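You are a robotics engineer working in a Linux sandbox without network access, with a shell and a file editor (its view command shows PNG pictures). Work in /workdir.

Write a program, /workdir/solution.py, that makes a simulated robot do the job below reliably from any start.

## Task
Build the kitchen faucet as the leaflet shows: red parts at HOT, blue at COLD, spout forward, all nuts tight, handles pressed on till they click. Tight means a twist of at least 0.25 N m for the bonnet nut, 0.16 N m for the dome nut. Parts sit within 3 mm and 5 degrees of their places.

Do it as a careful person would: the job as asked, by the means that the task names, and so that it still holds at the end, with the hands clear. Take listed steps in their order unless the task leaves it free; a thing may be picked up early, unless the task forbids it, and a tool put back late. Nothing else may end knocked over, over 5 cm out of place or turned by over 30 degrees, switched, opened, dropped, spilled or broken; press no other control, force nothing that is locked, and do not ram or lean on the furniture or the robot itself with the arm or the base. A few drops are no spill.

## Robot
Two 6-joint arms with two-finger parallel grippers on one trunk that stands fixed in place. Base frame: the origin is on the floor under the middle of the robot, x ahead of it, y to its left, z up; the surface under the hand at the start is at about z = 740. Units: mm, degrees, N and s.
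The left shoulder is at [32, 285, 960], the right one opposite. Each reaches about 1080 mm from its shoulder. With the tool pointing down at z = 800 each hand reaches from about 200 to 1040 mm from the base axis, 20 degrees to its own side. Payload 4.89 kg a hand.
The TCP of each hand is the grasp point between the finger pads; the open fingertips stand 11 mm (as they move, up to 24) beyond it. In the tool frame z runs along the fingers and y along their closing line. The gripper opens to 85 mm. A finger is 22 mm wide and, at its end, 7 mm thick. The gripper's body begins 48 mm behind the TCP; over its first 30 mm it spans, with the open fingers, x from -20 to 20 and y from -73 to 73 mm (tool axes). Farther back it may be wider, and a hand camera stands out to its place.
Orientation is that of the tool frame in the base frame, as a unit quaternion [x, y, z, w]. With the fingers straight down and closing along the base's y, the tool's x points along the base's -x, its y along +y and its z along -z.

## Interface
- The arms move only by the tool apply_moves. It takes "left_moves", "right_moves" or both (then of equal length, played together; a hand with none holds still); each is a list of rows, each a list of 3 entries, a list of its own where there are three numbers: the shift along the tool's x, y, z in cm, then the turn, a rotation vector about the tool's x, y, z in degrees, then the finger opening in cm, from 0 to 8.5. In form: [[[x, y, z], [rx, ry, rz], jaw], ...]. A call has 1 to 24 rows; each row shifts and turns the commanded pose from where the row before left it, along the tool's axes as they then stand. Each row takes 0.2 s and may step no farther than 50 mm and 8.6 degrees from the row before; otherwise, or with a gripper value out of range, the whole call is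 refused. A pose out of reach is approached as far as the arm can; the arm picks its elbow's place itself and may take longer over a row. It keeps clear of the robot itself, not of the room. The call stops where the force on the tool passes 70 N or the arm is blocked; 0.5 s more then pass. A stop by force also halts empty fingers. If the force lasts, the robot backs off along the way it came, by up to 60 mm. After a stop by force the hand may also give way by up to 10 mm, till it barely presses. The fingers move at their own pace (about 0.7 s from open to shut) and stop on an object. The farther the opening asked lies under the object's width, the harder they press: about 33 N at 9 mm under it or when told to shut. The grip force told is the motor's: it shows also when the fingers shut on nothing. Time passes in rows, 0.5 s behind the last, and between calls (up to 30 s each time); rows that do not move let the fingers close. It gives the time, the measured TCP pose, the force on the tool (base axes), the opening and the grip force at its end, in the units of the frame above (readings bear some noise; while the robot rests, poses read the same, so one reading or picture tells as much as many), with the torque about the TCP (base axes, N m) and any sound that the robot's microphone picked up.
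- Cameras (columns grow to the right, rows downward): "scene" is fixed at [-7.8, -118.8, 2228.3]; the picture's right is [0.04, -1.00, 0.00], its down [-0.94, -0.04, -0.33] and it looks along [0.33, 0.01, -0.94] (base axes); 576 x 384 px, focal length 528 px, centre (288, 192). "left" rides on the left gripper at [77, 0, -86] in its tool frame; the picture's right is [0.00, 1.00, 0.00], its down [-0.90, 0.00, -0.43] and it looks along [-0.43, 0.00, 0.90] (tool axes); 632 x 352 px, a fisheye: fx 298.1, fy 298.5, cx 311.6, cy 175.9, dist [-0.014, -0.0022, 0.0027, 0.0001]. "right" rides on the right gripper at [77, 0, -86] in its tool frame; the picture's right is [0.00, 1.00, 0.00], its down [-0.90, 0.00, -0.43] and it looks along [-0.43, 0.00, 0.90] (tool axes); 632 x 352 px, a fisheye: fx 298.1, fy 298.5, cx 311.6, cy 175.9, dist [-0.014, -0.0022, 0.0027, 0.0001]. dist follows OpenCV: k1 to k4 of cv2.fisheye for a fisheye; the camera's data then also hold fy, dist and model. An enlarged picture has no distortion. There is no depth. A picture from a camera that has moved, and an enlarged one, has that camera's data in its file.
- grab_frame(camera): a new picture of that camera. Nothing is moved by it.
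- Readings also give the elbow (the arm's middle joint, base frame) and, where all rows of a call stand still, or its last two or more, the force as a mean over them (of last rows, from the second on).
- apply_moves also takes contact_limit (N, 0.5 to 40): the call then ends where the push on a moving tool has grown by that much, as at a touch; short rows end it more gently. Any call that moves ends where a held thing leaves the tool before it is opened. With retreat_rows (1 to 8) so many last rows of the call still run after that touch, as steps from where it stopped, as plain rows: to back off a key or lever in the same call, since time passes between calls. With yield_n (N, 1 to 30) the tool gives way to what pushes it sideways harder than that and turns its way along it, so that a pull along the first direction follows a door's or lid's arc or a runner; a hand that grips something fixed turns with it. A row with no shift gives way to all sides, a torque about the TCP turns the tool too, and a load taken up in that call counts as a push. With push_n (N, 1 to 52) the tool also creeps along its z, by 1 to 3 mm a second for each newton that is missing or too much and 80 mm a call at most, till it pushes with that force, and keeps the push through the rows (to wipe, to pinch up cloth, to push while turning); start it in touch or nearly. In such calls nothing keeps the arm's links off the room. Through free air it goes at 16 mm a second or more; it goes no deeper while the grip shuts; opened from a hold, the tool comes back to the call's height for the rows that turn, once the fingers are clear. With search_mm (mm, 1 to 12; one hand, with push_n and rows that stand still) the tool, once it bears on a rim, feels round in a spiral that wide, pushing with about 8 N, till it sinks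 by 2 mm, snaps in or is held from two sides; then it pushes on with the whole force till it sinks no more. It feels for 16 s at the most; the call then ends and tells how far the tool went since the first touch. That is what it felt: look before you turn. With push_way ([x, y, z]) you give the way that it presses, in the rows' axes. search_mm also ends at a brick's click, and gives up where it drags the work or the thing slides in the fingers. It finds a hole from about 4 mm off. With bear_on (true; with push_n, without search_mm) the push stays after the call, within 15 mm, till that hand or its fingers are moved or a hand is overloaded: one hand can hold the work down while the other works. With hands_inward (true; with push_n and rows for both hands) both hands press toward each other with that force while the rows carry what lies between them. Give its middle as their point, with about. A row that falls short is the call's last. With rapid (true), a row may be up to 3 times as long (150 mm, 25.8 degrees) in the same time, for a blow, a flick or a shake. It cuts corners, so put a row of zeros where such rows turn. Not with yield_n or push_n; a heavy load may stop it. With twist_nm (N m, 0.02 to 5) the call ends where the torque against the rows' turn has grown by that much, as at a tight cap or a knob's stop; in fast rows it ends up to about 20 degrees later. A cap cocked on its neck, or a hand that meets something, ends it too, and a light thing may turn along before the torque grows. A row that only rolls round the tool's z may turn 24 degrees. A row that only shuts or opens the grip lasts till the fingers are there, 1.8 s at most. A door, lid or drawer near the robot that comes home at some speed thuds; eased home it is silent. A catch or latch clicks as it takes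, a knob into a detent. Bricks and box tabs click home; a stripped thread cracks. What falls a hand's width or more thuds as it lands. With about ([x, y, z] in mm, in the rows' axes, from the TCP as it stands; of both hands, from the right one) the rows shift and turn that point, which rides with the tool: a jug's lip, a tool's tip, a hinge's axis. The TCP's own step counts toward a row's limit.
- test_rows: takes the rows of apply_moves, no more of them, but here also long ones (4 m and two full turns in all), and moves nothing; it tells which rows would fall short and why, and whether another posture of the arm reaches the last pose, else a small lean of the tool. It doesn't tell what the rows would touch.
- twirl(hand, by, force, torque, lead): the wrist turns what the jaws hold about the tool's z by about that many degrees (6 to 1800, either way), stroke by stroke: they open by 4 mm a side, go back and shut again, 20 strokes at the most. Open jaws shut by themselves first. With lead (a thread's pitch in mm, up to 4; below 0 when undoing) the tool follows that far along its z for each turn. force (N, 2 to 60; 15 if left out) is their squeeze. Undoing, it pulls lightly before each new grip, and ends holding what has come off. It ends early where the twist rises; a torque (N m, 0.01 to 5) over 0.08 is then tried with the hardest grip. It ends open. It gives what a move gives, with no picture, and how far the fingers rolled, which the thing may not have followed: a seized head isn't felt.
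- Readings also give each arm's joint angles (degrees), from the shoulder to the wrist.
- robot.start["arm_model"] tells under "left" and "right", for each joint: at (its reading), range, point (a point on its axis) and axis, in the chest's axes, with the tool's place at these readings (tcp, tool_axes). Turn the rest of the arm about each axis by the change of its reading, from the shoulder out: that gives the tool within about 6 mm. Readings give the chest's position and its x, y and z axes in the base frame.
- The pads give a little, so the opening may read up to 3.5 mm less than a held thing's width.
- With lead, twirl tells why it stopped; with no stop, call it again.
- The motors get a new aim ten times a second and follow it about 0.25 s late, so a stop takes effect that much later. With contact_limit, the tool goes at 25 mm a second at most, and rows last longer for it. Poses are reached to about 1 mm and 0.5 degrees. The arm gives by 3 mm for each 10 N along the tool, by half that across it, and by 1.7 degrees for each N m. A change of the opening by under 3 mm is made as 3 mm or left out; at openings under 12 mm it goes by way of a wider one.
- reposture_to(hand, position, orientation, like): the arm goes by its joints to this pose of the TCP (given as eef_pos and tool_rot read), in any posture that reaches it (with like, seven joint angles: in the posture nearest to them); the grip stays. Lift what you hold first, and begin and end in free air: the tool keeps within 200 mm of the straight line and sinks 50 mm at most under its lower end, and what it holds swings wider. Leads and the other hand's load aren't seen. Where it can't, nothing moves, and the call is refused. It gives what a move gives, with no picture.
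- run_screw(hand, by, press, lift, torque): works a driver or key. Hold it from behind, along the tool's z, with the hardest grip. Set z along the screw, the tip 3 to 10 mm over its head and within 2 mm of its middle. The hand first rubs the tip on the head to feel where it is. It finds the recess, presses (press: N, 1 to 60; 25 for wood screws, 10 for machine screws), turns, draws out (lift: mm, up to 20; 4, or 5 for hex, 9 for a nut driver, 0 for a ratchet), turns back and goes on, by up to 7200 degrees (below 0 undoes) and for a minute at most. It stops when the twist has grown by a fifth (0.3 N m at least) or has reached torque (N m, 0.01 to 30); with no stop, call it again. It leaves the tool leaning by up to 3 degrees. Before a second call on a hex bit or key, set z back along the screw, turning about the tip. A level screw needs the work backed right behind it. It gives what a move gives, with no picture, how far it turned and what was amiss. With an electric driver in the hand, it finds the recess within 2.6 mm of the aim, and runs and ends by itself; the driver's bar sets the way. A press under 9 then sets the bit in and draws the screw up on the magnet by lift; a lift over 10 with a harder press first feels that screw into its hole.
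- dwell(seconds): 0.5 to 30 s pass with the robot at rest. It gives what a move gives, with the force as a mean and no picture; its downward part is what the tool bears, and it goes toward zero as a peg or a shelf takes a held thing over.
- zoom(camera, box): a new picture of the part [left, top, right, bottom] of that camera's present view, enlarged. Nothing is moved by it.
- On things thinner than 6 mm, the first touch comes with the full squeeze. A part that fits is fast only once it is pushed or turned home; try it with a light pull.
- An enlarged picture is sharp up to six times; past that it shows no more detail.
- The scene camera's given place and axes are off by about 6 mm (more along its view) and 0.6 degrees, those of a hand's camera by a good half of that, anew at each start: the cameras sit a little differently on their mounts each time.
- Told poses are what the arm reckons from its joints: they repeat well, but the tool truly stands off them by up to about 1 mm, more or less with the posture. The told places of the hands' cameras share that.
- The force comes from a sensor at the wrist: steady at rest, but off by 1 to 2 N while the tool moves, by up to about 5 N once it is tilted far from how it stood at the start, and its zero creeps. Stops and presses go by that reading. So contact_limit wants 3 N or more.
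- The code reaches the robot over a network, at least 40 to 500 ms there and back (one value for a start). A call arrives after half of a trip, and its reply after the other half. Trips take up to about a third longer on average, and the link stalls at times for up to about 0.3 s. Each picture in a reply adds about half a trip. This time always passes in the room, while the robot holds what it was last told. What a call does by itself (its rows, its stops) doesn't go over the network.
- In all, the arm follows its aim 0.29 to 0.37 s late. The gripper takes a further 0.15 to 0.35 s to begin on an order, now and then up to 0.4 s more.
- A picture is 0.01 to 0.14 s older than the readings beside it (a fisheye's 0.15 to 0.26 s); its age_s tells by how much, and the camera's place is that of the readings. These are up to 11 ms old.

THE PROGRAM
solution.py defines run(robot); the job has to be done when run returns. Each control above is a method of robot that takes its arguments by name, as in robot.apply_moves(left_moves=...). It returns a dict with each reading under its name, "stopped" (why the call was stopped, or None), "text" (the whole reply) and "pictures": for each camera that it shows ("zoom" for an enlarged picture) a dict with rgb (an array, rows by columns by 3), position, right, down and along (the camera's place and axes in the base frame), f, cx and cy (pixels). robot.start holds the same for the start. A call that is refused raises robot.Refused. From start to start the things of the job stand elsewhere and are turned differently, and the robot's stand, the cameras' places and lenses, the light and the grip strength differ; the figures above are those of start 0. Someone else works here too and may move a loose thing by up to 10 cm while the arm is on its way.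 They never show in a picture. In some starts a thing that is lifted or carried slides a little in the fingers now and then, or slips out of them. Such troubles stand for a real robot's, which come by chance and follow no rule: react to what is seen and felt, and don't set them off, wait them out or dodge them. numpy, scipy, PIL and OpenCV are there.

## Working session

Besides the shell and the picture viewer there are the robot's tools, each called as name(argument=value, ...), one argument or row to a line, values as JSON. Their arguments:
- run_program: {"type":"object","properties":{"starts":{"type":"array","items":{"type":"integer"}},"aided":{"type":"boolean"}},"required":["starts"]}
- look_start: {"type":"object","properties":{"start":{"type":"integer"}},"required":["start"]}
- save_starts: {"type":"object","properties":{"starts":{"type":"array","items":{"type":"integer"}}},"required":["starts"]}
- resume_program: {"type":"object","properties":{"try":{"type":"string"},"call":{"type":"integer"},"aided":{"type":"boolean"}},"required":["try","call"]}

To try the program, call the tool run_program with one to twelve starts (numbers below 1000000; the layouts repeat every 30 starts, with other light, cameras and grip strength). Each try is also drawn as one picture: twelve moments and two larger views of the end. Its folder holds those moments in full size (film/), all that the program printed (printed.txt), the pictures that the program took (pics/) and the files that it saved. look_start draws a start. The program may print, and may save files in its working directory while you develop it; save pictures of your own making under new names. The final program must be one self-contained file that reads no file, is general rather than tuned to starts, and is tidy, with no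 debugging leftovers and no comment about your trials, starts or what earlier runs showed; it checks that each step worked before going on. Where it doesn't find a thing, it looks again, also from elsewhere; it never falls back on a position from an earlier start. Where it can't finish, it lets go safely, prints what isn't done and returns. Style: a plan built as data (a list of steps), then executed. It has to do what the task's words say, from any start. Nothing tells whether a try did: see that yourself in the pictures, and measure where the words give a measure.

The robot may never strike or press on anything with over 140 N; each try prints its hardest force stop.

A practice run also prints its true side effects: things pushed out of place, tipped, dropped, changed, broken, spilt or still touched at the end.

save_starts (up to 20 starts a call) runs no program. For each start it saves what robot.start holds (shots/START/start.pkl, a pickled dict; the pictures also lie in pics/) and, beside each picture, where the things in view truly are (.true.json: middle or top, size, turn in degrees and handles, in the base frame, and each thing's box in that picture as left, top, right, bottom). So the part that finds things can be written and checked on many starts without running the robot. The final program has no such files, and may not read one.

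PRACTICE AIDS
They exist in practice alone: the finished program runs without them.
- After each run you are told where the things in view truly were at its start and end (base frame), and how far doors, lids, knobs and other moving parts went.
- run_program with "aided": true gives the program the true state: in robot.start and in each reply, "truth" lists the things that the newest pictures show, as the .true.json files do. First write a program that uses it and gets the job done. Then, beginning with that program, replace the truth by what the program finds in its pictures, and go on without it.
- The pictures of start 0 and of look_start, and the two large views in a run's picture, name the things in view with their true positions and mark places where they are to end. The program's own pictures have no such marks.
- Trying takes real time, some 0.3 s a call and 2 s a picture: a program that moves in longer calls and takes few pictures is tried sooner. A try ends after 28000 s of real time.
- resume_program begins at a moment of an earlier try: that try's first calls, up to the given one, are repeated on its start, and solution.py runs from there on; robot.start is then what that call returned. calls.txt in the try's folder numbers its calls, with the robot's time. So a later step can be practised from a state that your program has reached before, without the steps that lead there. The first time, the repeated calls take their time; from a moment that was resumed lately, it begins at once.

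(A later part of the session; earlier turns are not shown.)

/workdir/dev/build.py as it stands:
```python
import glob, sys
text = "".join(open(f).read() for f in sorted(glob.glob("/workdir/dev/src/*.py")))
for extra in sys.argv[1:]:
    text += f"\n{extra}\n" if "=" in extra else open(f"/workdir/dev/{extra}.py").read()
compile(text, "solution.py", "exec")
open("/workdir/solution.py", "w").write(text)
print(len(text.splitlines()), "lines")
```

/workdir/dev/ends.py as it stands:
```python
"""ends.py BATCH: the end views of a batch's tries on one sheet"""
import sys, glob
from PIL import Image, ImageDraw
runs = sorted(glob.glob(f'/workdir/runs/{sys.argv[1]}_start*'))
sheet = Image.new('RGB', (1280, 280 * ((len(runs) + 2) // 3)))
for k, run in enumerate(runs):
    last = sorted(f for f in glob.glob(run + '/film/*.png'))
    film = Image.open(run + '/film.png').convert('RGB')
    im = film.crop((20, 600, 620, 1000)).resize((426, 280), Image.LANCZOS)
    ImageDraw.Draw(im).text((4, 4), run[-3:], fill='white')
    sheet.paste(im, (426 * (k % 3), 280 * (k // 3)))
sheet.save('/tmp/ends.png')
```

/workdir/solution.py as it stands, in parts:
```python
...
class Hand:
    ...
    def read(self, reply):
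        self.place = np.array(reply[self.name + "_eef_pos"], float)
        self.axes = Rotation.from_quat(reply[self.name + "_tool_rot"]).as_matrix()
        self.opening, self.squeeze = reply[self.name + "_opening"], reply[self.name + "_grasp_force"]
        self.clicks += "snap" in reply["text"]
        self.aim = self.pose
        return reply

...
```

```bash
cd /workdir; cat dev/src/35_room.py
```

```text
# ---------------------------------------------------------------- what stands where

@dataclass(frozen=True, eq=False)
class Part:
    """A kind of part.

    walls: width, lowest and highest level of each wall that may be gripped; it is mounted by the first.
    bite: the fingertips' level in a straight grip.
    pattern: its colours from above, at the given level.
    paint: for each of its colours, circles (radius, height) that bear it.
    """
    name: str
    shape: Shape
    count: int
    walls: list
    bite: float
    level: float
    pattern: list
    paint: dict
    reversible: bool = False

    @property
    def width(self):
        return self.walls[0][0]


def coloured_parts(word, colour):
    return (Part(word + " handle", HANDLE, 1, [(45.0, 6, 22)], 8.0, 26,
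                 [(band(0, 10), {colour: 1.0}), (band(15, 21), {GREY: 0.2, GREEN: -0.5, BRASS: -1.5})],
                 {colour: [(4, 26), (9, 26), (22.5, 14)], GREY: [(15, 26), (9, 0), (17, 6)]}),
            Part(word + " cartridge", CARTRIDGE, 1, [(14.0, 17, 31), (20.0, 1.5, 14)], 20.0, 26,
                 [(band(0, 7), {colour: 1.1}), (band(0, 14), {BRASS: 0.6, GREY: -0.6}), (band(19, 24), {BRASS: -1.0})],
                 {colour: [(5, 0), (10, 7), (7, 21), (7, 28)], BRASS: [(13.5, 15.5), (11, 17), (4, 38), (1.5, 45)]}))


HOT_HANDLE, HOT_CARTRIDGE = coloured_parts("hot", RED)
COLD_HANDLE, COLD_CARTRIDGE = coloured_parts("cold", BLUE)
BONNET_NUT = Part("bonnet nut", BONNET, 2, [(39.0, 0, 14)], 4.0, 16,
                  [(band(10, 18), {BRASS: 1.0}), (band(0, 6), {RED: -0.5, BLUE: -0.5}), (band(24, 28), {BRASS: -1.0})],
                  {BRASS: [(11, 15), (16, 15), (19.5, 7), (15.1, 7), (12, 13.5)]})
VALVE_COVER = Part("valve cover", COVER, 2, [(49.4, 0, 31)], 15.0, 34,
                   [(band(10, 17), {GREY: 0.4, BLACK: 0.3}), (band(19, 24), {GREY: 0.5, BLACK: 0.4}),
                    (band(0, 6), {BLACK: 0.2}), (band(33, 39), {GREEN: 0.8, WOOD: 0.8}), (band(0, 9), {SEEN: -0.8})],
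                   {GREY: [(11, 35.5), (17, 35.5), (24.7, 16), (15, 30.4)]})
DOME_NUT = Part("dome nut", DOME, 1, [(36.0, 0, 16)], 4.0, 16,
                [(band(0, 8), {GREY: 0.5, BLACK: 0.3}), (band(9, 16), {GREY: 0.5, BLACK: 0.3}),
                 (band(21, 27), {GREY: -1.0})],
                {GREY: [(4, 22.7), (11, 21.4), (18, 8), (15, 0)]})
SLIP_RING = Part("slip ring", RING, 2, [(36.0, 0, 4)], -0.3, 6,
                 [(band(12.5, 17), {GREY: 1.0}), (band(0, 8), {GREY: -0.7}), (band(21, 26), {GREY: -0.7})],
                 {WHITE: [(13.5, 4), (16.5, 4), (13.5, 0), (16.5, 0), (18, 2)]}, True)
SEAT_WASHER = Part("seat washer", WASHER, 2, [(19.4, 0, 6)], 1.6, 6,
                   [(band(0, 8), {BLACK: 1.1, GREY: 0.6}), (band(13, 18), {BLACK: -1.0, GREY: -1.0})],
                   {BLACK: [(5.5, 5.9), (8, 5.9), (5.5, 0), (8, 0), (9.7, 3)]}, True)
SWING_SPOUT = Part("swing spout", SPOUT, 1, [(17.9, 0, 0)], 0.0, 45,
                   [(patch(0, 0, 80, 10), {GREY: 1.3}), (patch(0, 28, 80, 6), {GREY: -1.3}),
                    (patch(0, -28, 80, 6), {GREY: -1.3})],
                   {GREY: [(15, 0), (15, 30), (19, 15)]})
TURNED_PARTS = (HOT_HANDLE, COLD_HANDLE, BONNET_NUT, HOT_CARTRIDGE, COLD_CARTRIDGE, SLIP_RING, VALVE_COVER, DOME_NUT,
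                SEAT_WASHER)

BODY_PATTERN = [(patch(0, 0, 73, 158), {GREEN: -1.0, WOOD: -1.0}), (frame(60, 145, 13), {GREY: 0.5}),
                (frame(77, 162, 12), {GREEN: 0.5}), (patch(*LETTERS["HOT"][:2], 8, 26), {RED: 0.5}),
                (patch(*LETTERS["COLD"][:2], 8, 26), {BLUE: 0.5})]
BOARD_PATTERN = [(frame(26, 122, 8), {WOOD: 0.5}), (patch(0, 0, 34, 130), {WOOD: 0.5, GREEN: -1.0}),
                 (frame(34, 130, 8), {WOOD: -0.8})]
REST_PATTERN = [(frame(100, 22, 8), {WOOD: 0.5}), (patch(0, 0, 108, 30), {WOOD: 0.5, GREEN: -1.0}),
                (frame(108, 30, 8), {WOOD: -0.8})]
LEAFLET_PATTERN = [(patch(12, 0, 12, 210), {GREY: 0.5, GREEN: -0.5}), (patch(-8, 0, 8, 210), {GREEN: 0.3, GREY: -0.3}),
                   (patch(12, 220, 12, 10), {GREEN: 0.2}), (patch(12, -220, 12, 10), {GREEN: 0.2})]

SEATS = {"HOT": 100.0, "POST": 0.0, "COLD": -100.0}
DECK = TABLE + 50.0
BLOCKS = {"body": [(0, 0, 75, 160, 36), (0, 0, 30, 130, 50)],
          "board": [(0, 0, 34, 130, 6), (0, 0, 9.5, 130, 15)],
          "rest": [(0, 0, 108, 30, 12), (-87.5, 0, 15, 16, 46), (77.5, 0, 10.5, 10.5, 35)],
          "leaflet": [(97, 0, 97 - 4 * k, 210, 11 * (k + 2)) for k in range(23)]}


@dataclass(eq=False)
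class Thing:
    """Something loose where it was seen; part is None where it is not known which."""
    part: Part
    pose: Pose
    shape: Shape = None

    def __post_init__(self):
        self.shape = self.shape or self.part.shape

    @property
    def middle(self):
        return self.pose.apply(self.shape.middle)

    @property
    def top(self):
        return self.pose.place[2] + self.shape.height


@dataclass(frozen=True)
class Fitting:
    """A part on its seat, with the levels of its foot when it is let go and when it is home."""
    part: Part
    seat: str
    release: float
    home: float


def disc(radius):
    return cv2.getStructuringElement(cv2.MORPH_ELLIPSE, (2 * radius + 1, 2 * radius + 1))


class Terrain:
    """A height map of the table top with a grain of 1 mm."""
    CORNER = np.array([0.0, -900.0])

    def __init__(self, heights=TABLE):
        self.heights = np.array(np.broadcast_to(heights, (1300, 1800)), np.float32)

    def cells(self, points):
        cells = np.clip(points[..., :2] - self.CORNER + 0.5, 0, np.array(self.heights.shape) - 1).astype(int)
        return cells[..., 0], cells[..., 1]

    def under(self, points):
        return self.heights[self.cells(np.asarray(points, float))]

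    def add(self, points):
        np.maximum.at(self.heights, self.cells(points), points[..., 2].astype(np.float32))

    def widened(self, margin):
        return Terrain(cv2.dilate(self.heights, disc(margin) if margin < 10 else np.ones((2 * margin + 1,) * 2)))


class Room:
    """The furniture, the loose things and the fittings that are mounted."""

    def __init__(self):
        self.furniture, self.seats, self.loose, self.mounted = {}, {}, [], []
        self.ground, self.inset = Terrain(TABLE + 280), Terrain()

    def on_seat(self, name, level):
        """The pose of something on a seat, with its x forward."""
        return Pose(at(self.seats[name], level), turn(UP * (heading(self.seats["HOT"] - self.seats["COLD"]) + 90)))

    def fixtures(self):
        bare = [Thing(None, self.on_seat(name, DECK), POST if name == "POST" else VALVE) for name in self.seats]
        return bare + [Thing(fitting.part, self.on_seat(fitting.seat, fitting.home)) for fitting in self.mounted]

    def terrain(self, aside=None):
        terrain = Terrain(self.ground.heights)
        for thing in self.fixtures() + self.loose:
            if thing is not aside:
                terrain.add(thing.pose.apply(thing.shape.surface(0.7)))
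        return terrain

    def footing(self, props):
        """The terrain that a loose part may have come to rest on, with some further things as props."""
        terrain = Terrain(self.ground.heights)
        for thing in self.fixtures() + props:
            terrain.add(thing.pose.apply(thing.shape.core.surface(0.7)))
        return terrain

    def bears(self, shape, pose, props):
        """Whether a shape could rest in a pose: on the furniture, a fixture or a prop, and not sunk into it."""
        def sunk(points):
            return sum(thing.shape.core.contains(thing.pose.local(points)).mean() for thing in self.fixtures() + props)

        points = pose.apply(shape.surface(2.0))
        heights = points[:, 2] - self.ground.under(points)
        floor = TABLE if self.clear_of("body", pose.place, -shape.size) else BLOCK_TOP
        resting = heights.min() < 3 or any(sunk(points - depth * UP) for depth in (1, 2, 3))
        return resting and sunk(points + UP) < 0.12 and points[:, 2].min() > floor - 4

    def fixtures_near(self, place):
        return [thing for thing in self.fixtures() if gap(thing.pose.place, place) < 60]

    def is_fixture(self, thing):
        return any(other.part is thing.part and np.linalg.norm(other.middle - thing.middle) < 6
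                   for other in self.fixtures())

    def peak_of(self, seat):
        """The thing that stands highest on a seat."""
        return max(self.fixtures_near(self.seats[seat]), key=lambda thing: thing.top)

    def free_spots(self, near):
        """Bare places on the table, and a map of the distance from all that stands on it or is to."""
        terrain = self.terrain()
        terrain.add(self.on_seat("POST", DECK).apply(SPOUT.surface(3.0)))
        bare = (terrain.heights < TABLE + 1) & (self.inset.heights > 0)
        clearance = Terrain(cv2.distanceTransform(bare.astype(np.uint8), cv2.DIST_L2, 5))
        spots = level_grid(near, 600, 700, 20.0, TABLE).reshape(-1, 3)
        return spots[clearance.under(spots) > 35], clearance

    def clear_of(self, name, points, margin):
        if name not in self.furniture:
            return np.ones(points.shape[:-1], bool)
        x, y, _ = np.moveaxis(self.furniture[name].local(points), -1, 0)
        middle_x, middle_y, half_x, half_y, _ = BLOCKS[name][0]
        return ~patch(middle_x, middle_y, half_x + margin, half_y + margin)(x, y)

    def find_body(self, chart):
        """The body's pose, either way round, with its x away from the side that bears the coloured letters."""
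        middles = [heading(self.furniture["body"].axes[:, 0])] if self.mounted else [0, 180]
        pose = best_of(chart.search(BODY_PATTERN, BLOCK_TOP, (yaw - 90, yaw + 84), 196, lambda grid: grid[..., 0] > 250)
                       for yaw in middles)
        if pose.match < 0.45:
            raise Setback("the faucet body is not seen")
        return pose

    def read_furniture(self, chart):
        def find(name, pattern, z, yaws, extent, allowed):
            pose = chart.search(pattern, z, yaws, extent, allowed)
            if pose.match > 0.45:
                self.furniture[name] = pose

        self.furniture["body"] = self.find_body(chart)
        self.seats = {name: self.furniture["body"].apply([0.0, y, 0.0]) for name, y in SEATS.items()}
        find("board", BOARD_PATTERN, TABLE + 7, (-90, 84), 146, lambda grid: self.clear_of("body", grid, 20))
        find("rest", REST_PATTERN, TABLE + 12, (-90, 84), 124, lambda grid: self.clear_of("board", grid, 20))
        find("leaflet", LEAFLET_PATTERN, TABLE, (-48, 48), 232, lambda grid: grid[..., 0] > self.seats["POST"][0])
        self.ground = Terrain()
        for name, pose in self.furniture.items():
            for x, y, half_x, half_y, height in BLOCKS[name]:
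                self.ground.add(level_grid(pose.apply([x, y, 0]), half_x, half_y, 0.7, TABLE + height,
                                           heading(pose.axes[:, 0])))
        self.inset = self.table_inset(chart)

    def table_inset(self, chart):
        """A map of the distance from the table's edges and from the bulky things that are no part of the job."""
        def span(shares, start):
            runs, _ = ndimage.label(ndimage.median_filter(shares, 31) > 0.6)
            return runs == runs[start // 4]

        grid, post = level_grid([649, 0], 648, 898, 4.0, TABLE), self.seats["POST"]
        colours = chart.colours(grid)
        bare = (colours[..., GREEN] > 0.5) | (cv2.dilate(self.ground.under(grid), disc(4)) > TABLE)
        row, column = self.ground.cells(post)
        usable = self.clear_of("leaflet", grid, 0) & (grid[..., 0] < post[0] + 330) & (np.abs(grid[..., 1]) < 720)
        rows = span(bare[:, np.abs(grid[0, :, 1] - post[1]) < 480].mean(1), row) & usable.any(1)
        table = rows[:, None] & span(bare[rows].sum(0) / (colours[rows, :, SEEN].sum(0) + 1), column)
        odd = (cv2.blur(colours[..., GREEN] + colours[..., WOOD], (5, 5)) < 0.5) & self.clear_of("body", grid, 16)
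        table &= usable & ~ndimage.binary_opening(table & odd | ~usable, disc(8))
        return Terrain(cv2.resize(4.0 * ndimage.distance_transform_edt(table), self.ground.heights.shape[::-1]))

    def missing(self, part):
        return part.count - sum(fitting.part is part for fitting in self.mounted)

    def read_parts(self, chart):
        """Finds the parts that are still loose, and whatever else lies about."""
        grid = level_grid([600, 0], 480, 700, 2.0, TABLE)
        free = self.inset.under(grid) > 8
        grid[..., 2] = np.minimum(cv2.medianBlur(self.ground.under(grid), 5), DECK)
        grid[..., 2][~self.clear_of("board", grid, 4)] = TABLE + 12
        self.loose = []

        def strike(thing, margin=7.0):
            for point in thing.pose.apply(thing.shape.skeleton):
                free[gap(grid, point) < thing.shape.radius + margin] = False

        def note(thing):
            self.loose.append(thing)
            strike(thing)

        for fixture in self.fixtures():
            strike(fixture, 17.0)
        if self.missing(SWING_SPOUT) and (pose := self.find_spout(chart)).match > 0.4:
            note(Thing(SWING_SPOUT, pose))
        layers = {level: chart.colours(grid + UP * level) for level in {part.level for part in TURNED_PARTS}}
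        for part in TURNED_PARTS:
            scores = correlate(layers[part.level], part.pattern, 2.0, 40)
            for _ in range(self.missing(part)):
                best = np.unravel_index(np.argmax(scores * free), scores.shape)
                if scores[best] * free[best] > 0.45:
                    note(Thing(part, self.standing_at(grid[best], float(scores[best]))))
        for thing in self.loose:
            strike(thing, 12.0)
        colours = layers[6]
        coloured = colours[..., [BRASS, RED, BLUE]].sum(-1) + colours[..., BLACK] * (grid[..., 2] < DECK)
        odd = np.where(self.clear_of("body", grid, 16), colours[..., SEEN] - colours[..., GREEN] - colours[..., WOOD],
                       coloured * ~self.clear_of("body", grid, -4))
        blobs, count = ndimage.label(ndimage.binary_opening((odd > 0.7) & free, np.ones((3, 3))))
        for blob in (grid[blobs == k + 1] for k in range(count)):
            if 35 < len(blob) < 1000 and self.inset.under(blob).max() > 24:
                note(Thing(None, self.standing_at(blob.mean(0)), WASHER if len(blob) < 120 else BONNET))

    def standing_at(self, place, match=0.0):
        return Pose(at(place, np.percentile(self.ground.under(level_grid(place, 8, 8, 2.0, TABLE)), 70)), match=match)

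    def find_spout(self, chart):
        """The spout's pose, sought along the likeliest bars of metal."""
        def allowed(points):
            fresh = np.all([gap(points, bar.place) > 90 for bar in bars], 0)
            return fresh & self.clear_of("body", points, 8) & (self.inset.under(points) > 25)

        def possible(middle):
            return self.inset.under(middle) > 0 and gap(middle, bars[-1].place) < 130 and TABLE < middle[2] < DECK + 50

        bars, poses = [], [Pose(np.zeros(3))]
        while len(bars) < 3 and best_of(poses).match < 0.59:
            bars.append(chart.search(SWING_SPOUT.pattern, TABLE + 40, (-90, 84), 90, allowed))
            poses += [pose for pose in spouts_along(bars[-1], chart) if possible(pose.apply(SPOUT.middle))]
        return best_of(poses)


def metal_map(view, classes):
    """How far each pixel is grey and streaked, as bright metal is; one half where it is hidden."""
    light = cv2.GaussianBlur(np.log(view.rgb[..., 1] + np.float32(6)), (0, 0), 0.8)
    streaked = ramp(cv2.morphologyEx(light, cv2.MORPH_GRADIENT, disc(3)), 0.0, 0.35)
    return (streaked * (classes[..., GREY] + 0.5 * classes[..., BLACK]) - 0.5 * classes[..., SEEN]) / 255 + 0.5


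def spouts_along(bar, chart):
    """Poses of the spout, upright or on its side, that lay its middle line on metal in the views near a bar."""
    near = sorted(zip(chart.views, chart.classes), key=lambda pair: gap(pair[0].place, bar.place))[:5]
    metals = [metal_map(*pair) for pair in near]
    points = np.vstack([SPOUT.skeleton[1:], circle_points([(15.5, 4), (15.5, 26)], 8)])

    def fit(pose, blurred):
        def moved(twist):
            return pose.moved(twist * [1, 1, 1, 0.02, 0.01, 0.01])

        def misfit(twist):
            placed = moved(twist).apply(points)
            return np.concatenate([1 - ndimage.map_coordinates(image, view.project(placed).T[::-1], order=1, cval=0.5)
                                   for (view, _), image in zip(near, blurred)])

        result = least_squares(misfit, np.zeros(6), max_nfev=30)
        return Pose(moved(result.x).place, moved(result.x).axes, 1 - float(result.fun.mean()))

    stages = [[cv2.GaussianBlur(metal, (0, 0), sigma) for metal in metals] for sigma in (7.0, 3.5, 1.5)]
    for yaw, roll, along in itertools.product((0, 180), (-80, 0, 80), (-25, 25, 75, 125, 175)):
        axes = bar.axes @ turn(UP * yaw) @ turn([roll, 0, 0]) @ turn([0, 12, 0])
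        start = Pose(at(bar.place, TABLE + (35 if roll == 0 else 20)) - axes @ [along, 0, 36], axes)
        yield functools.reduce(fit, stages, start)
```

```bash
cd /workdir; python3 dev/build.py; wc -l solution.py; awk 'length>120' solution.py | wc -l; grep -n 'truth\|open(\|pickle\|LET FALL\|trace' solution.py | head; python3 -c "import ast;ast.parse(open('solution.py').read())"; cp solution.py /tmp/solution_v2_clean.py; md5sum solution.py
```

```text
1949 lines
1949 solution.py
0
3559995a656b071958583995fda45a95  solution.py
```

run_program(
  starts=[316,317,318,319,320,321,322,323],
)

```text
start 316: the program ran to its end; ended at 1275 s after 757 calls; force stops 0; side effects: none; picture: runs/041_start316/film.png
truly, at the start (base frame, mm): faucet body middle [487.0, 33.0, 789.0], turned -95.0 degrees; seat washer middle [343.0, -9.0, 743.0], turned -111.0 degrees; hot cartridge middle [241.0, -195.0, 763.0], turned -119.0 degrees; valve cover middle [503.0, 311.0, 758.0], turned -42.0 degrees; seat washer middle [259.0, 202.0, 743.0], turned 147.0 degrees; cold cartridge middle [430.0, 381.0, 763.0], turned -162.0 degrees; valve cover middle [351.0, -197.0, 758.0], turned -155.0 degrees; slip ring middle [265.0, 57.0, 757.0], turned -89.0 degrees; swing spout middle [455.0, -330.0, 766.0], turned 14.0 degrees; slip ring middle [267.0, -13.0, 757.0], turned -89.0 degrees; bonnet nut middle [410.0, 289.0, 747.0], turned -64.0 degrees; hot handle middle [345.0, -279.0, 753.0], turned 149.0 degrees; bonnet nut middle [526.0, -180.0, 747.0], turned -119.0 degrees; cold handle middle [266.0, 382.0, 753.0], turned 91.0 degrees; dome nut middle [571.0, 421.0, 751.0], turned -54.0 degrees; leaflet middle [727.0, 109.0, 873.0], turned -89.0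 degrees
truly, at the end (base frame, mm): faucet body middle [487.0, 33.0, 789.0], turned -95.0 degrees; seat washer middle [479.0, -67.0, 797.0], turned -108.0 degrees; hot cartridge middle [496.0, 133.0, 823.0], turned -109.0 degrees; valve cover middle [496.0, 133.0, 808.0], turned -32.0 degrees; seat washer middle [496.0, 132.0, 797.0], turned 150.0 degrees; cold cartridge middle [479.0, -67.0, 823.0], turned 149.0 degrees; valve cover middle [479.0, -68.0, 808.0], turned 85.0 degrees; slip ring middle [488.0, 33.0, 792.0], turned -80.0 degrees; swing spout middle [408.0, 40.0, 830.0], turned -95.0 degrees; slip ring middle [488.0, 33.0, 827.0], turned -126.0 degrees; bonnet nut middle [496.0, 133.0, 812.0], turned -93.0 degrees; hot handle middle [496.0, 133.0, 845.0], turned -170.0 degrees; bonnet nut middle [479.0, -67.0, 812.0], turned -117.0 degrees; cold handle middle [479.0, -67.0, 845.0], turned 32.0 degrees; dome nut middle [487.0, 33.0, 840.0], turned -103.0 degrees; spout rest middle [506.0, -346.0, 763.0], turned -64.0 degrees
The faucet is built.

start 317: the program ran to its end; ended at 1525 s after 838 calls; force stops 0; side effects: none; picture: runs/041_start317/film.png
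truly, at the start (base frame, mm): faucet body middle [609.0, 54.0, 789.0], turned -78.0 degrees; seat washer middle [631.0, 289.0, 743.0], turned 90.0 degrees; hot cartridge middle [471.0, -34.0, 763.0], turned 92.0 degrees; valve cover middle [492.0, 424.0, 758.0], turned 125.0 degrees; seat washer middle [433.0, 27.0, 743.0], turned -137.0 degrees; cold cartridge middle [326.0, 418.0, 763.0], turned -49.0 degrees; valve cover middle [565.0, -430.0, 758.0], turned 89.0 degrees; slip ring middle [353.0, 26.0, 757.0], turned -97.0 degrees; swing spout middle [691.0, -311.0, 766.0], turned -112.0 degrees; slip ring middle [344.0, -44.0, 757.0], turned -97.0 degrees; bonnet nut middle [383.0, 164.0, 747.0], turned -179.0 degrees; hot handle middle [351.0, -239.0, 753.0], turned -101.0 degrees; bonnet nut middle [447.0, -162.0, 747.0], turned 166.0 degrees; cold handle middle [348.0, 278.0, 753.0], turned 97.0 degrees; dome nut middle [424.0, 315.0, 751.0], turned 1.0 degrees; spout rest middle [579.0, -336.0, 763.0], turned -88.0 degrees
truly, at the end (base frame, mm): faucet body middle [609.0, 54.0, 789.0], turned -78.0 degrees; seat washer middle [630.0, -44.0, 797.0], turned -67.0 degrees; hot cartridge middle [589.0, 152.0, 823.0], turned 104.0 degrees; valve cover middle [589.0, 151.0, 808.0], turned 62.0 degrees; seat washer middle [589.0, 151.0, 797.0], turned -134.0 degrees; cold cartridge middle [630.0, -44.0, 823.0], turned -120.0 degrees; valve cover middle [630.0, -44.0, 808.0], turned 160.0 degrees; slip ring middle [610.0, 53.0, 792.0], turned -78.0 degrees; swing spout middle [532.0, 37.0, 830.0], turned -78.0 degrees; slip ring middle [609.0, 53.0, 827.0], turned -138.0 degrees; bonnet nut middle [589.0, 151.0, 812.0], turned -179.0 degrees; hot handle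 middle [589.0, 152.0, 845.0], turned -75.0 degrees; bonnet nut middle [630.0, -44.0, 812.0], turned 169.0 degrees; cold handle middle [630.0, -44.0, 845.0], turned 63.0 degrees; dome nut middle [609.0, 54.0, 840.0], turned -32.0 degrees; spout rest middle [579.0, -336.0, 763.0], turned -88.0 degrees
mount the seat washer at COLD: the seat washer slipped out of the left hand
mount the slip ring at POST: the slip ring slipped out of the right hand
The faucet is built.

start 318: the program ran to its end; ended at 1522 s after 848 calls; force stops 0; side effects: none; picture: runs/041_start318/film.png
truly, at the start (base frame, mm): faucet body middle [526.0, 146.0, 789.0], turned -85.0 degrees; seat washer middle [396.0, 389.0, 743.0], turned 80.0 degrees; hot cartridge middle [543.0, -242.0, 763.0], turned -48.0 degrees; valve cover middle [433.0, 455.0, 758.0], turned 95.0 degrees; seat washer middle [324.0, -6.0, 743.0], turned 4.0 degrees; cold cartridge middle [393.0, 139.0, 763.0], turned 143.0 degrees; valve cover middle [382.0, -3.0, 758.0], turned 170.0 degrees; slip ring middle [256.0, 145.0, 757.0], turned -96.0 degrees; swing spout middle [484.0, -405.0, 766.0], turned 127.0 degrees; slip ring middle [249.0, 76.0, 757.0], turned -96.0 degrees; bonnet nut middle [368.0, 375.0, 747.0], turned 161.0 degrees; hot handle middle [292.0, -140.0, 753.0], turned 120.0 degrees; bonnet nut middle [505.0, -131.0, 747.0], turned -11.0 degrees; cold handle middle [336.0, 306.0, 753.0], turned -4.0 degrees; dome nut middle [282.0, 474.0, 751.0], turned -59.0 degrees; leaflet middle [746.0, 143.0, 873.0], turned -91.0 degrees
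truly, at the end (base frame, mm): faucet body middle [526.0, 146.0, 789.0], turned -85.0 degrees; seat washer middle [516.0, 246.0, 797.0], turned 61.0 degrees; hot cartridge middle [517.0, 246.0, 823.0], turned -12.0 degrees; valve cover middle [517.0, 246.0, 808.0], turned 104.0 degrees; seat washer middle [535.0, 47.0, 797.0], turned 29.0 degrees; cold cartridge middle [535.0, 47.0, 823.0], turned 138.0 degrees; valve cover middle [535.0, 47.0, 808.0], turned 175.0 degrees; slip ring middle [527.0, 147.0, 792.0], turned -82.0 degrees; swing spout middle [447.0, 139.0, 830.0], turned -84.0 degrees; slip ring middle [526.0, 146.0, 827.0], turned -84.0 degrees; bonnet nut middle [516.0, 246.0, 812.0], turned 147.0 degrees; hot handle middle [517.0, 246.0, 845.0], turned 140.0 degrees; bonnet nut middle [535.0, 47.0, 812.0], turned 0.0 degrees; cold handle middle [535.0, 47.0, 845.0], turned -28.0 degrees; dome nut middle [526.0, 146.0, 840.0], turned -109.0 degrees; spout rest middle [413.0, -319.0, 763.0], turned -87.0 degrees
mount the bonnet nut at HOT: the bonnet nut is no longer where it was seen
mount the valve cover at HOT: the valve cover slipped out of the left hand
The faucet is built.

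start 319: the program ran to its end; ended at 1308 s after 712 calls; force stops 0; side effects: none; picture: runs/041_start319/film.png
truly, at the start (base frame, mm): faucet body middle [541.0, 16.0, 789.0], turned -96.0 degrees; seat washer middle [381.0, 323.0, 743.0], turned -131.0 degrees; hot cartridge middle [447.0, -229.0, 763.0], turned -12.0 degrees; valve cover middle [489.0, 330.0, 758.0], turned 92.0 degrees; seat washer middle [397.0, -30.0, 743.0], turned 60.0 degrees; cold cartridge middle [566.0, 326.0, 763.0], turned -108.0 degrees; valve cover middle [559.0, -218.0, 758.0], turned -147.0 degrees; slip ring middle [305.0, 122.0, 757.0], turned -92.0 degrees; swing spout middle [625.0, -416.0, 775.0], turned 52.0 degrees; slip ring middle [302.0, 52.0, 757.0], turned -92.0 degrees; bonnet nut middle [391.0, 214.0, 747.0], turned -148.0 degrees; hot handle middle [320.0, -177.0, 753.0], turned 78.0 degrees; bonnet nut middle [409.0, -115.0, 747.0], turned 94.0 degrees; cold handle middle [423.0, 386.0, 753.0], turned 87.0 degrees; dome nut middle [638.0, 333.0, 751.0], turned 126.0 degrees; leaflet middle [795.0, -22.0, 873.0], turned -96.0 degrees
truly, at the end (base frame, mm): faucet body middle [541.0, 15.0, 789.0], turned -96.0 degrees; seat washer middle [531.0, -84.0, 797.0], turned -160.0 degrees; hot cartridge middle [552.0, 115.0, 823.0], turned 11.0 degrees; valve cover middle [552.0, 114.0, 808.0], turned 26.0 degrees; seat washer middle [552.0, 115.0, 797.0], turned 69.0 degrees; cold cartridge middle [531.0, -84.0, 823.0], turned -143.0 degrees; valve cover middle [532.0, -83.0, 808.0], turned -139.0 degrees; slip ring middle [542.0, 15.0, 827.0], turned -98.0 degrees; swing spout middle [462.0, 24.0, 830.0], turned -96.0 degrees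; slip ring middle [542.0, 15.0, 792.0], turned -86.0 degrees; bonnet nut middle [552.0, 115.0, 812.0], turned -163.0 degrees; hot handle middle [552.0, 115.0, 845.0], turned 84.0 degrees; bonnet nut middle [531.0, -84.0, 812.0], turned 42.0 degrees; cold handle middle [531.0, -84.0, 845.0], turned 38.0 degrees; dome nut middle [541.0, 15.0, 840.0], turned 80.0 degrees; spout rest middle [597.0, -360.0, 763.0], turned -63.0 degrees
The faucet is built.

start 320: the program ran to its end; ended at 1433 s after 736 calls; force stops 0; side effects: none; picture: runs/041_start320/film.png
truly, at the start (base frame, mm): faucet body middle [483.0, -42.0, 789.0], turned 115.0 degrees; seat washer middle [312.0, 113.0, 743.0], turned -126.0 degrees; hot cartridge middle [267.0, -374.0, 763.0], turned -123.0 degrees; valve cover middle [317.0, 221.0, 758.0], turned 123.0 degrees; seat washer middle [305.0, -2.0, 746.0], turned -25.0 degrees; cold cartridge middle [283.0, 376.0, 763.0], turned 163.0 degrees; valve cover middle [485.0, -284.0, 758.0], turned -80.0 degrees; slip ring middle [266.0, -55.0, 757.0], turned -88.0 degrees; swing spout middle [476.0, -480.0, 766.0], turned -169.0 degrees; slip ring middle [269.0, -125.0, 757.0], turned -88.0 degrees; bonnet nut middle [470.0, 186.0, 747.0], turned -46.0 degrees; hot handle middle [302.0, -295.0, 753.0], turned -80.0 degrees; bonnet nut middle [406.0, -265.0, 747.0], turned -74.0 degrees; cold handle middle [247.0, 133.0, 753.0], turned 48.0 degrees; dome nut middle [494.0, 305.0, 751.0], turned -144.0 degrees; leaflet middle [736.0, -84.0, 873.0], turned -90.0 degrees
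truly, at the end (base frame, mm): faucet body middle [483.0, -42.0, 789.0], turned 115.0 degrees; seat washer middle [441.0, 48.0, 797.0], turned -137.0 degrees; hot cartridge middle [526.0, -133.0, 823.0], turned -96.0 degrees; valve cover middle [440.0, 49.0, 808.0], turned 104.0 degrees; seat washer middle [526.0, -133.0, 797.0], turned -33.0 degrees; cold cartridge middle [440.0, 49.0, 823.0], turned 114.0 degrees; valve cover middle [526.0, -133.0, 808.0], turned -70.0 degrees; slip ring middle [482.0, -42.0, 792.0], turned -73.0 degrees; swing spout middle [555.0, -8.0, 830.0], turned 115.0 degrees; slip ring middle [483.0, -41.0, 827.0], turned -95.0 degrees; bonnet nut middle [441.0, 49.0, 812.0], turned -74.0 degrees; hot handle middle [526.0, -133.0, 845.0], turned -55.0 degrees; bonnet nut middle [525.0, -133.0, 812.0], turned -69.0 degrees; cold handle middle [440.0, 49.0, 845.0], turned 59.0 degrees; dome nut middle [483.0, -42.0, 840.0], turned -178.0 degrees; spout rest middle [433.0, -445.0, 763.0], turned -86.0 degrees
The faucet is built.

start 321: the program ran to its end; ended at 1629 s after 878 calls; force stops 0; side effects: none; picture: runs/041_start321/film.png
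truly, at the start (base frame, mm): faucet body middle [504.0, -32.0, 789.0], turned -89.0 degrees; seat washer middle [318.0, -217.0, 743.0], turned 89.0 degrees; hot cartridge middle [400.0, -387.0, 763.0], turned 135.0 degrees; valve cover middle [461.0, 386.0, 758.0], turned 38.0 degrees; seat washer middle [381.0, -54.0, 749.0], turned 169.0 degrees; cold cartridge middle [547.0, 183.0, 763.0], turned -109.0 degrees; valve cover middle [577.0, -260.0, 758.0], turned -136.0 degrees; slip ring middle [356.0, 18.0, 757.0], turned -93.0 degrees; swing spout middle [676.0, -474.0, 755.0], turned 10.0 degrees; slip ring middle [353.0, -52.0, 757.0], turned -93.0 degrees; bonnet nut middle [451.0, 208.0, 747.0], turned 3.0 degrees; hot handle middle [309.0, -414.0, 753.0], turned -75.0 degrees; bonnet nut middle [473.0, -307.0, 747.0], turned 38.0 degrees; cold handle middle [350.0, 177.0, 753.0], turned 60.0 degrees; dome nut middle [681.0, 314.0, 751.0], turned 120.0 degrees; spout rest middle [631.0, -379.0, 763.0], turned -81.0 degrees
truly, at the end (base frame, mm): faucet body middle [504.0, -33.0, 789.0], turned -89.0 degrees; seat washer middle [505.0, -133.0, 797.0], turned 93.0 degrees; hot cartridge middle [503.0, 67.0, 823.0], turned -165.0 degrees; valve cover middle [504.0, 67.0, 808.0], turned 38.0 degrees; seat washer middle [503.0, 68.0, 797.0], turned 173.0 degrees; cold cartridge middle [505.0, -133.0, 823.0], turned -138.0 degrees; valve cover middle [505.0, -134.0, 808.0], turned 75.0 degrees; slip ring middle [504.0, -33.0, 827.0], turned -90.0 degrees; swing spout middle [425.0, -32.0, 830.0], turned -91.0 degrees; slip ring middle [505.0, -32.0, 792.0], turned -81.0 degrees; bonnet nut middle [503.0, 67.0, 812.0], turned -19.0 degrees; hot handle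 middle [503.0, 67.0, 845.0], turned -15.0 degrees; bonnet nut middle [505.0, -133.0, 812.0], turned 44.0 degrees; cold handle middle [505.0, -133.0, 845.0], turned 30.0 degrees; dome nut middle [504.0, -33.0, 840.0], turned 94.0 degrees; spout rest middle [631.0, -379.0, 763.0], turned -81.0 degrees
mount the cold handle at COLD: the cold handle is no longer where it was seen
mount the swing spout at POST: the swing spout slipped out of the right hand
The faucet is built.

start 322: the program ran to its end; ended at 1868 s after 963 calls; force stops 0; side effects: none; picture: runs/041_start322/film.png
truly, at the start (base frame, mm): faucet body middle [570.0, 10.0, 789.0], turned -96.0 degrees; seat washer middle [289.0, -151.0, 750.0], turned -19.0 degrees; hot cartridge middle [426.0, -233.0, 763.0], turned 86.0 degrees; valve cover middle [579.0, 242.0, 758.0], turned -13.0 degrees; seat washer middle [389.0, -111.0, 743.0], turned 97.0 degrees; cold cartridge middle [426.0, 146.0, 763.0], turned -87.0 degrees; valve cover middle [479.0, -350.0, 758.0], turned 27.0 degrees; slip ring middle [309.0, 20.0, 757.0], turned -99.0 degrees; swing spout middle [587.0, -478.0, 772.0], turned -119.0 degrees; slip ring middle [298.0, -49.0, 757.0], turned -99.0 degrees; bonnet nut middle [400.0, 233.0, 747.0], turned -72.0 degrees; hot handle middle [323.0, -371.0, 753.0], turned 158.0 degrees; bonnet nut middle [598.0, -245.0, 747.0], turned -28.0 degrees; cold handle middle [312.0, 169.0, 753.0], turned -178.0 degrees; dome nut middle [653.0, 244.0, 751.0], turned -159.0 degrees; leaflet middle [779.0, -132.0, 873.0], turned -90.0 degrees
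truly, at the end (base frame, mm): faucet body middle [571.0, 9.0, 789.0], turned -96.0 degrees; seat washer middle [560.0, -90.0, 797.0], turned 1.0 degrees; hot cartridge middle [581.0, 109.0, 823.0], turned 111.0 degrees; valve cover middle [582.0, 108.0, 808.0], turned -48.0 degrees; seat washer middle [580.0, 110.0, 797.0], turned 115.0 degrees; cold cartridge middle [561.0, -90.0, 823.0], turned -108.0 degrees; valve cover middle [562.0, -90.0, 808.0], turned 51.0 degrees; slip ring middle [572.0, 9.0, 792.0], turned -92.0 degrees; swing spout middle [492.0, 17.0, 830.0], turned -95.0 degrees; slip ring middle [571.0, 9.0, 827.0], turned -125.0 degrees; bonnet nut middle [580.0, 109.0, 812.0], turned -89.0 degrees; hot handle middle [581.0, 109.0, 845.0], turned -149.0 degrees; bonnet nut middle [561.0, -90.0, 812.0], turned -12.0 degrees; cold handle middle [561.0, -90.0, 845.0], turned 174.0 degrees; dome nut middle [571.0, 9.0, 840.0], turned -175.0 degrees; spout rest middle [511.0, -445.0, 763.0], turned -93.0 degrees
mount the bonnet nut at COLD: the bonnet nut slipped out of the right hand
mount the swing spout at POST: the swing spout slipped out of the right hand
mount the swing spout at POST: the swing spout slipped out of the right hand
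The faucet is built.

start 323: the program ran to its end; ended at 1196 s after 688 calls; force stops 0; side effects: none; picture: runs/041_start323/film.png
truly, at the start (base frame, mm): faucet body middle [537.0, -84.0, 789.0], turned -85.0 degrees; seat washer middle [342.0, 60.0, 743.0], turned -46.0 degrees; hot cartridge middle [436.0, -507.0, 763.0], turned -39.0 degrees; valve cover middle [572.0, 300.0, 758.0], turned -158.0 degrees; seat washer middle [567.0, -364.0, 743.0], turned 118.0 degrees; cold cartridge middle [422.0, 331.0, 763.0], turned -22.0 degrees; valve cover middle [651.0, -348.0, 758.0], turned -101.0 degrees; slip ring middle [349.0, -124.0, 757.0], turned -86.0 degrees; swing spout middle [616.0, -554.0, 772.0], turned 107.0 degrees; slip ring middle [354.0, -194.0, 757.0], turned -86.0 degrees; bonnet nut middle [404.0, 68.0, 747.0], turned -103.0 degrees; hot handle middle [386.0, -388.0, 753.0], turned 159.0 degrees; bonnet nut middle [514.0, -323.0, 747.0], turned -14.0 degrees; cold handle middle [401.0, 168.0, 753.0], turned -137.0 degrees; dome nut middle [534.0, 188.0, 751.0], turned 70.0 degrees; spout rest middle [692.0, -499.0, 763.0], turned -125.0 degrees
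truly, at the end (base frame, mm): faucet body middle [537.0, -84.0, 789.0], turned -85.0 degrees; seat washer middle [529.0, 15.0, 797.0], turned -56.0 degrees; hot cartridge middle [528.0, 15.0, 823.0], turned 23.0 degrees; valve cover middle [527.0, 15.0, 808.0], turned 177.0 degrees; seat washer middle [546.0, -184.0, 797.0], turned 136.0 degrees; cold cartridge middle [546.0, -184.0, 823.0], turned -79.0 degrees; valve cover middle [546.0, -184.0, 808.0], turned -50.0 degrees; slip ring middle [538.0, -85.0, 792.0], turned -99.0 degrees; swing spout middle [458.0, -92.0, 830.0], turned -85.0 degrees; slip ring middle [537.0, -84.0, 827.0], turned -84.0 degrees; bonnet nut middle [528.0, 15.0, 812.0], turned -107.0 degrees; hot handle middle [528.0, 15.0, 845.0], turned -151.0 degrees; bonnet nut middle [546.0, -184.0, 812.0], turned 0.0 degrees; cold handle middle [546.0, -184.0, 845.0], turned -162.0 degrees; dome nut middle [537.0, -84.0, 840.0], turned 53.0 degrees; spout rest middle [692.0, -499.0, 763.0], turned -125.0 degrees
The faucet is built.
```

```bash
cd /workdir; python3 dev/ends.py 041; tail -n 3 runs/041_start32[01]/printed.txt
```

```text
==> runs/041_start320/printed.txt <==
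The faucet is built.

==> runs/041_start321/printed.txt <==
mount the cold handle at COLD: the cold handle is no longer where it was seen
mount the swing spout at POST: the swing spout slipped out of the right hand
The faucet is built.
```

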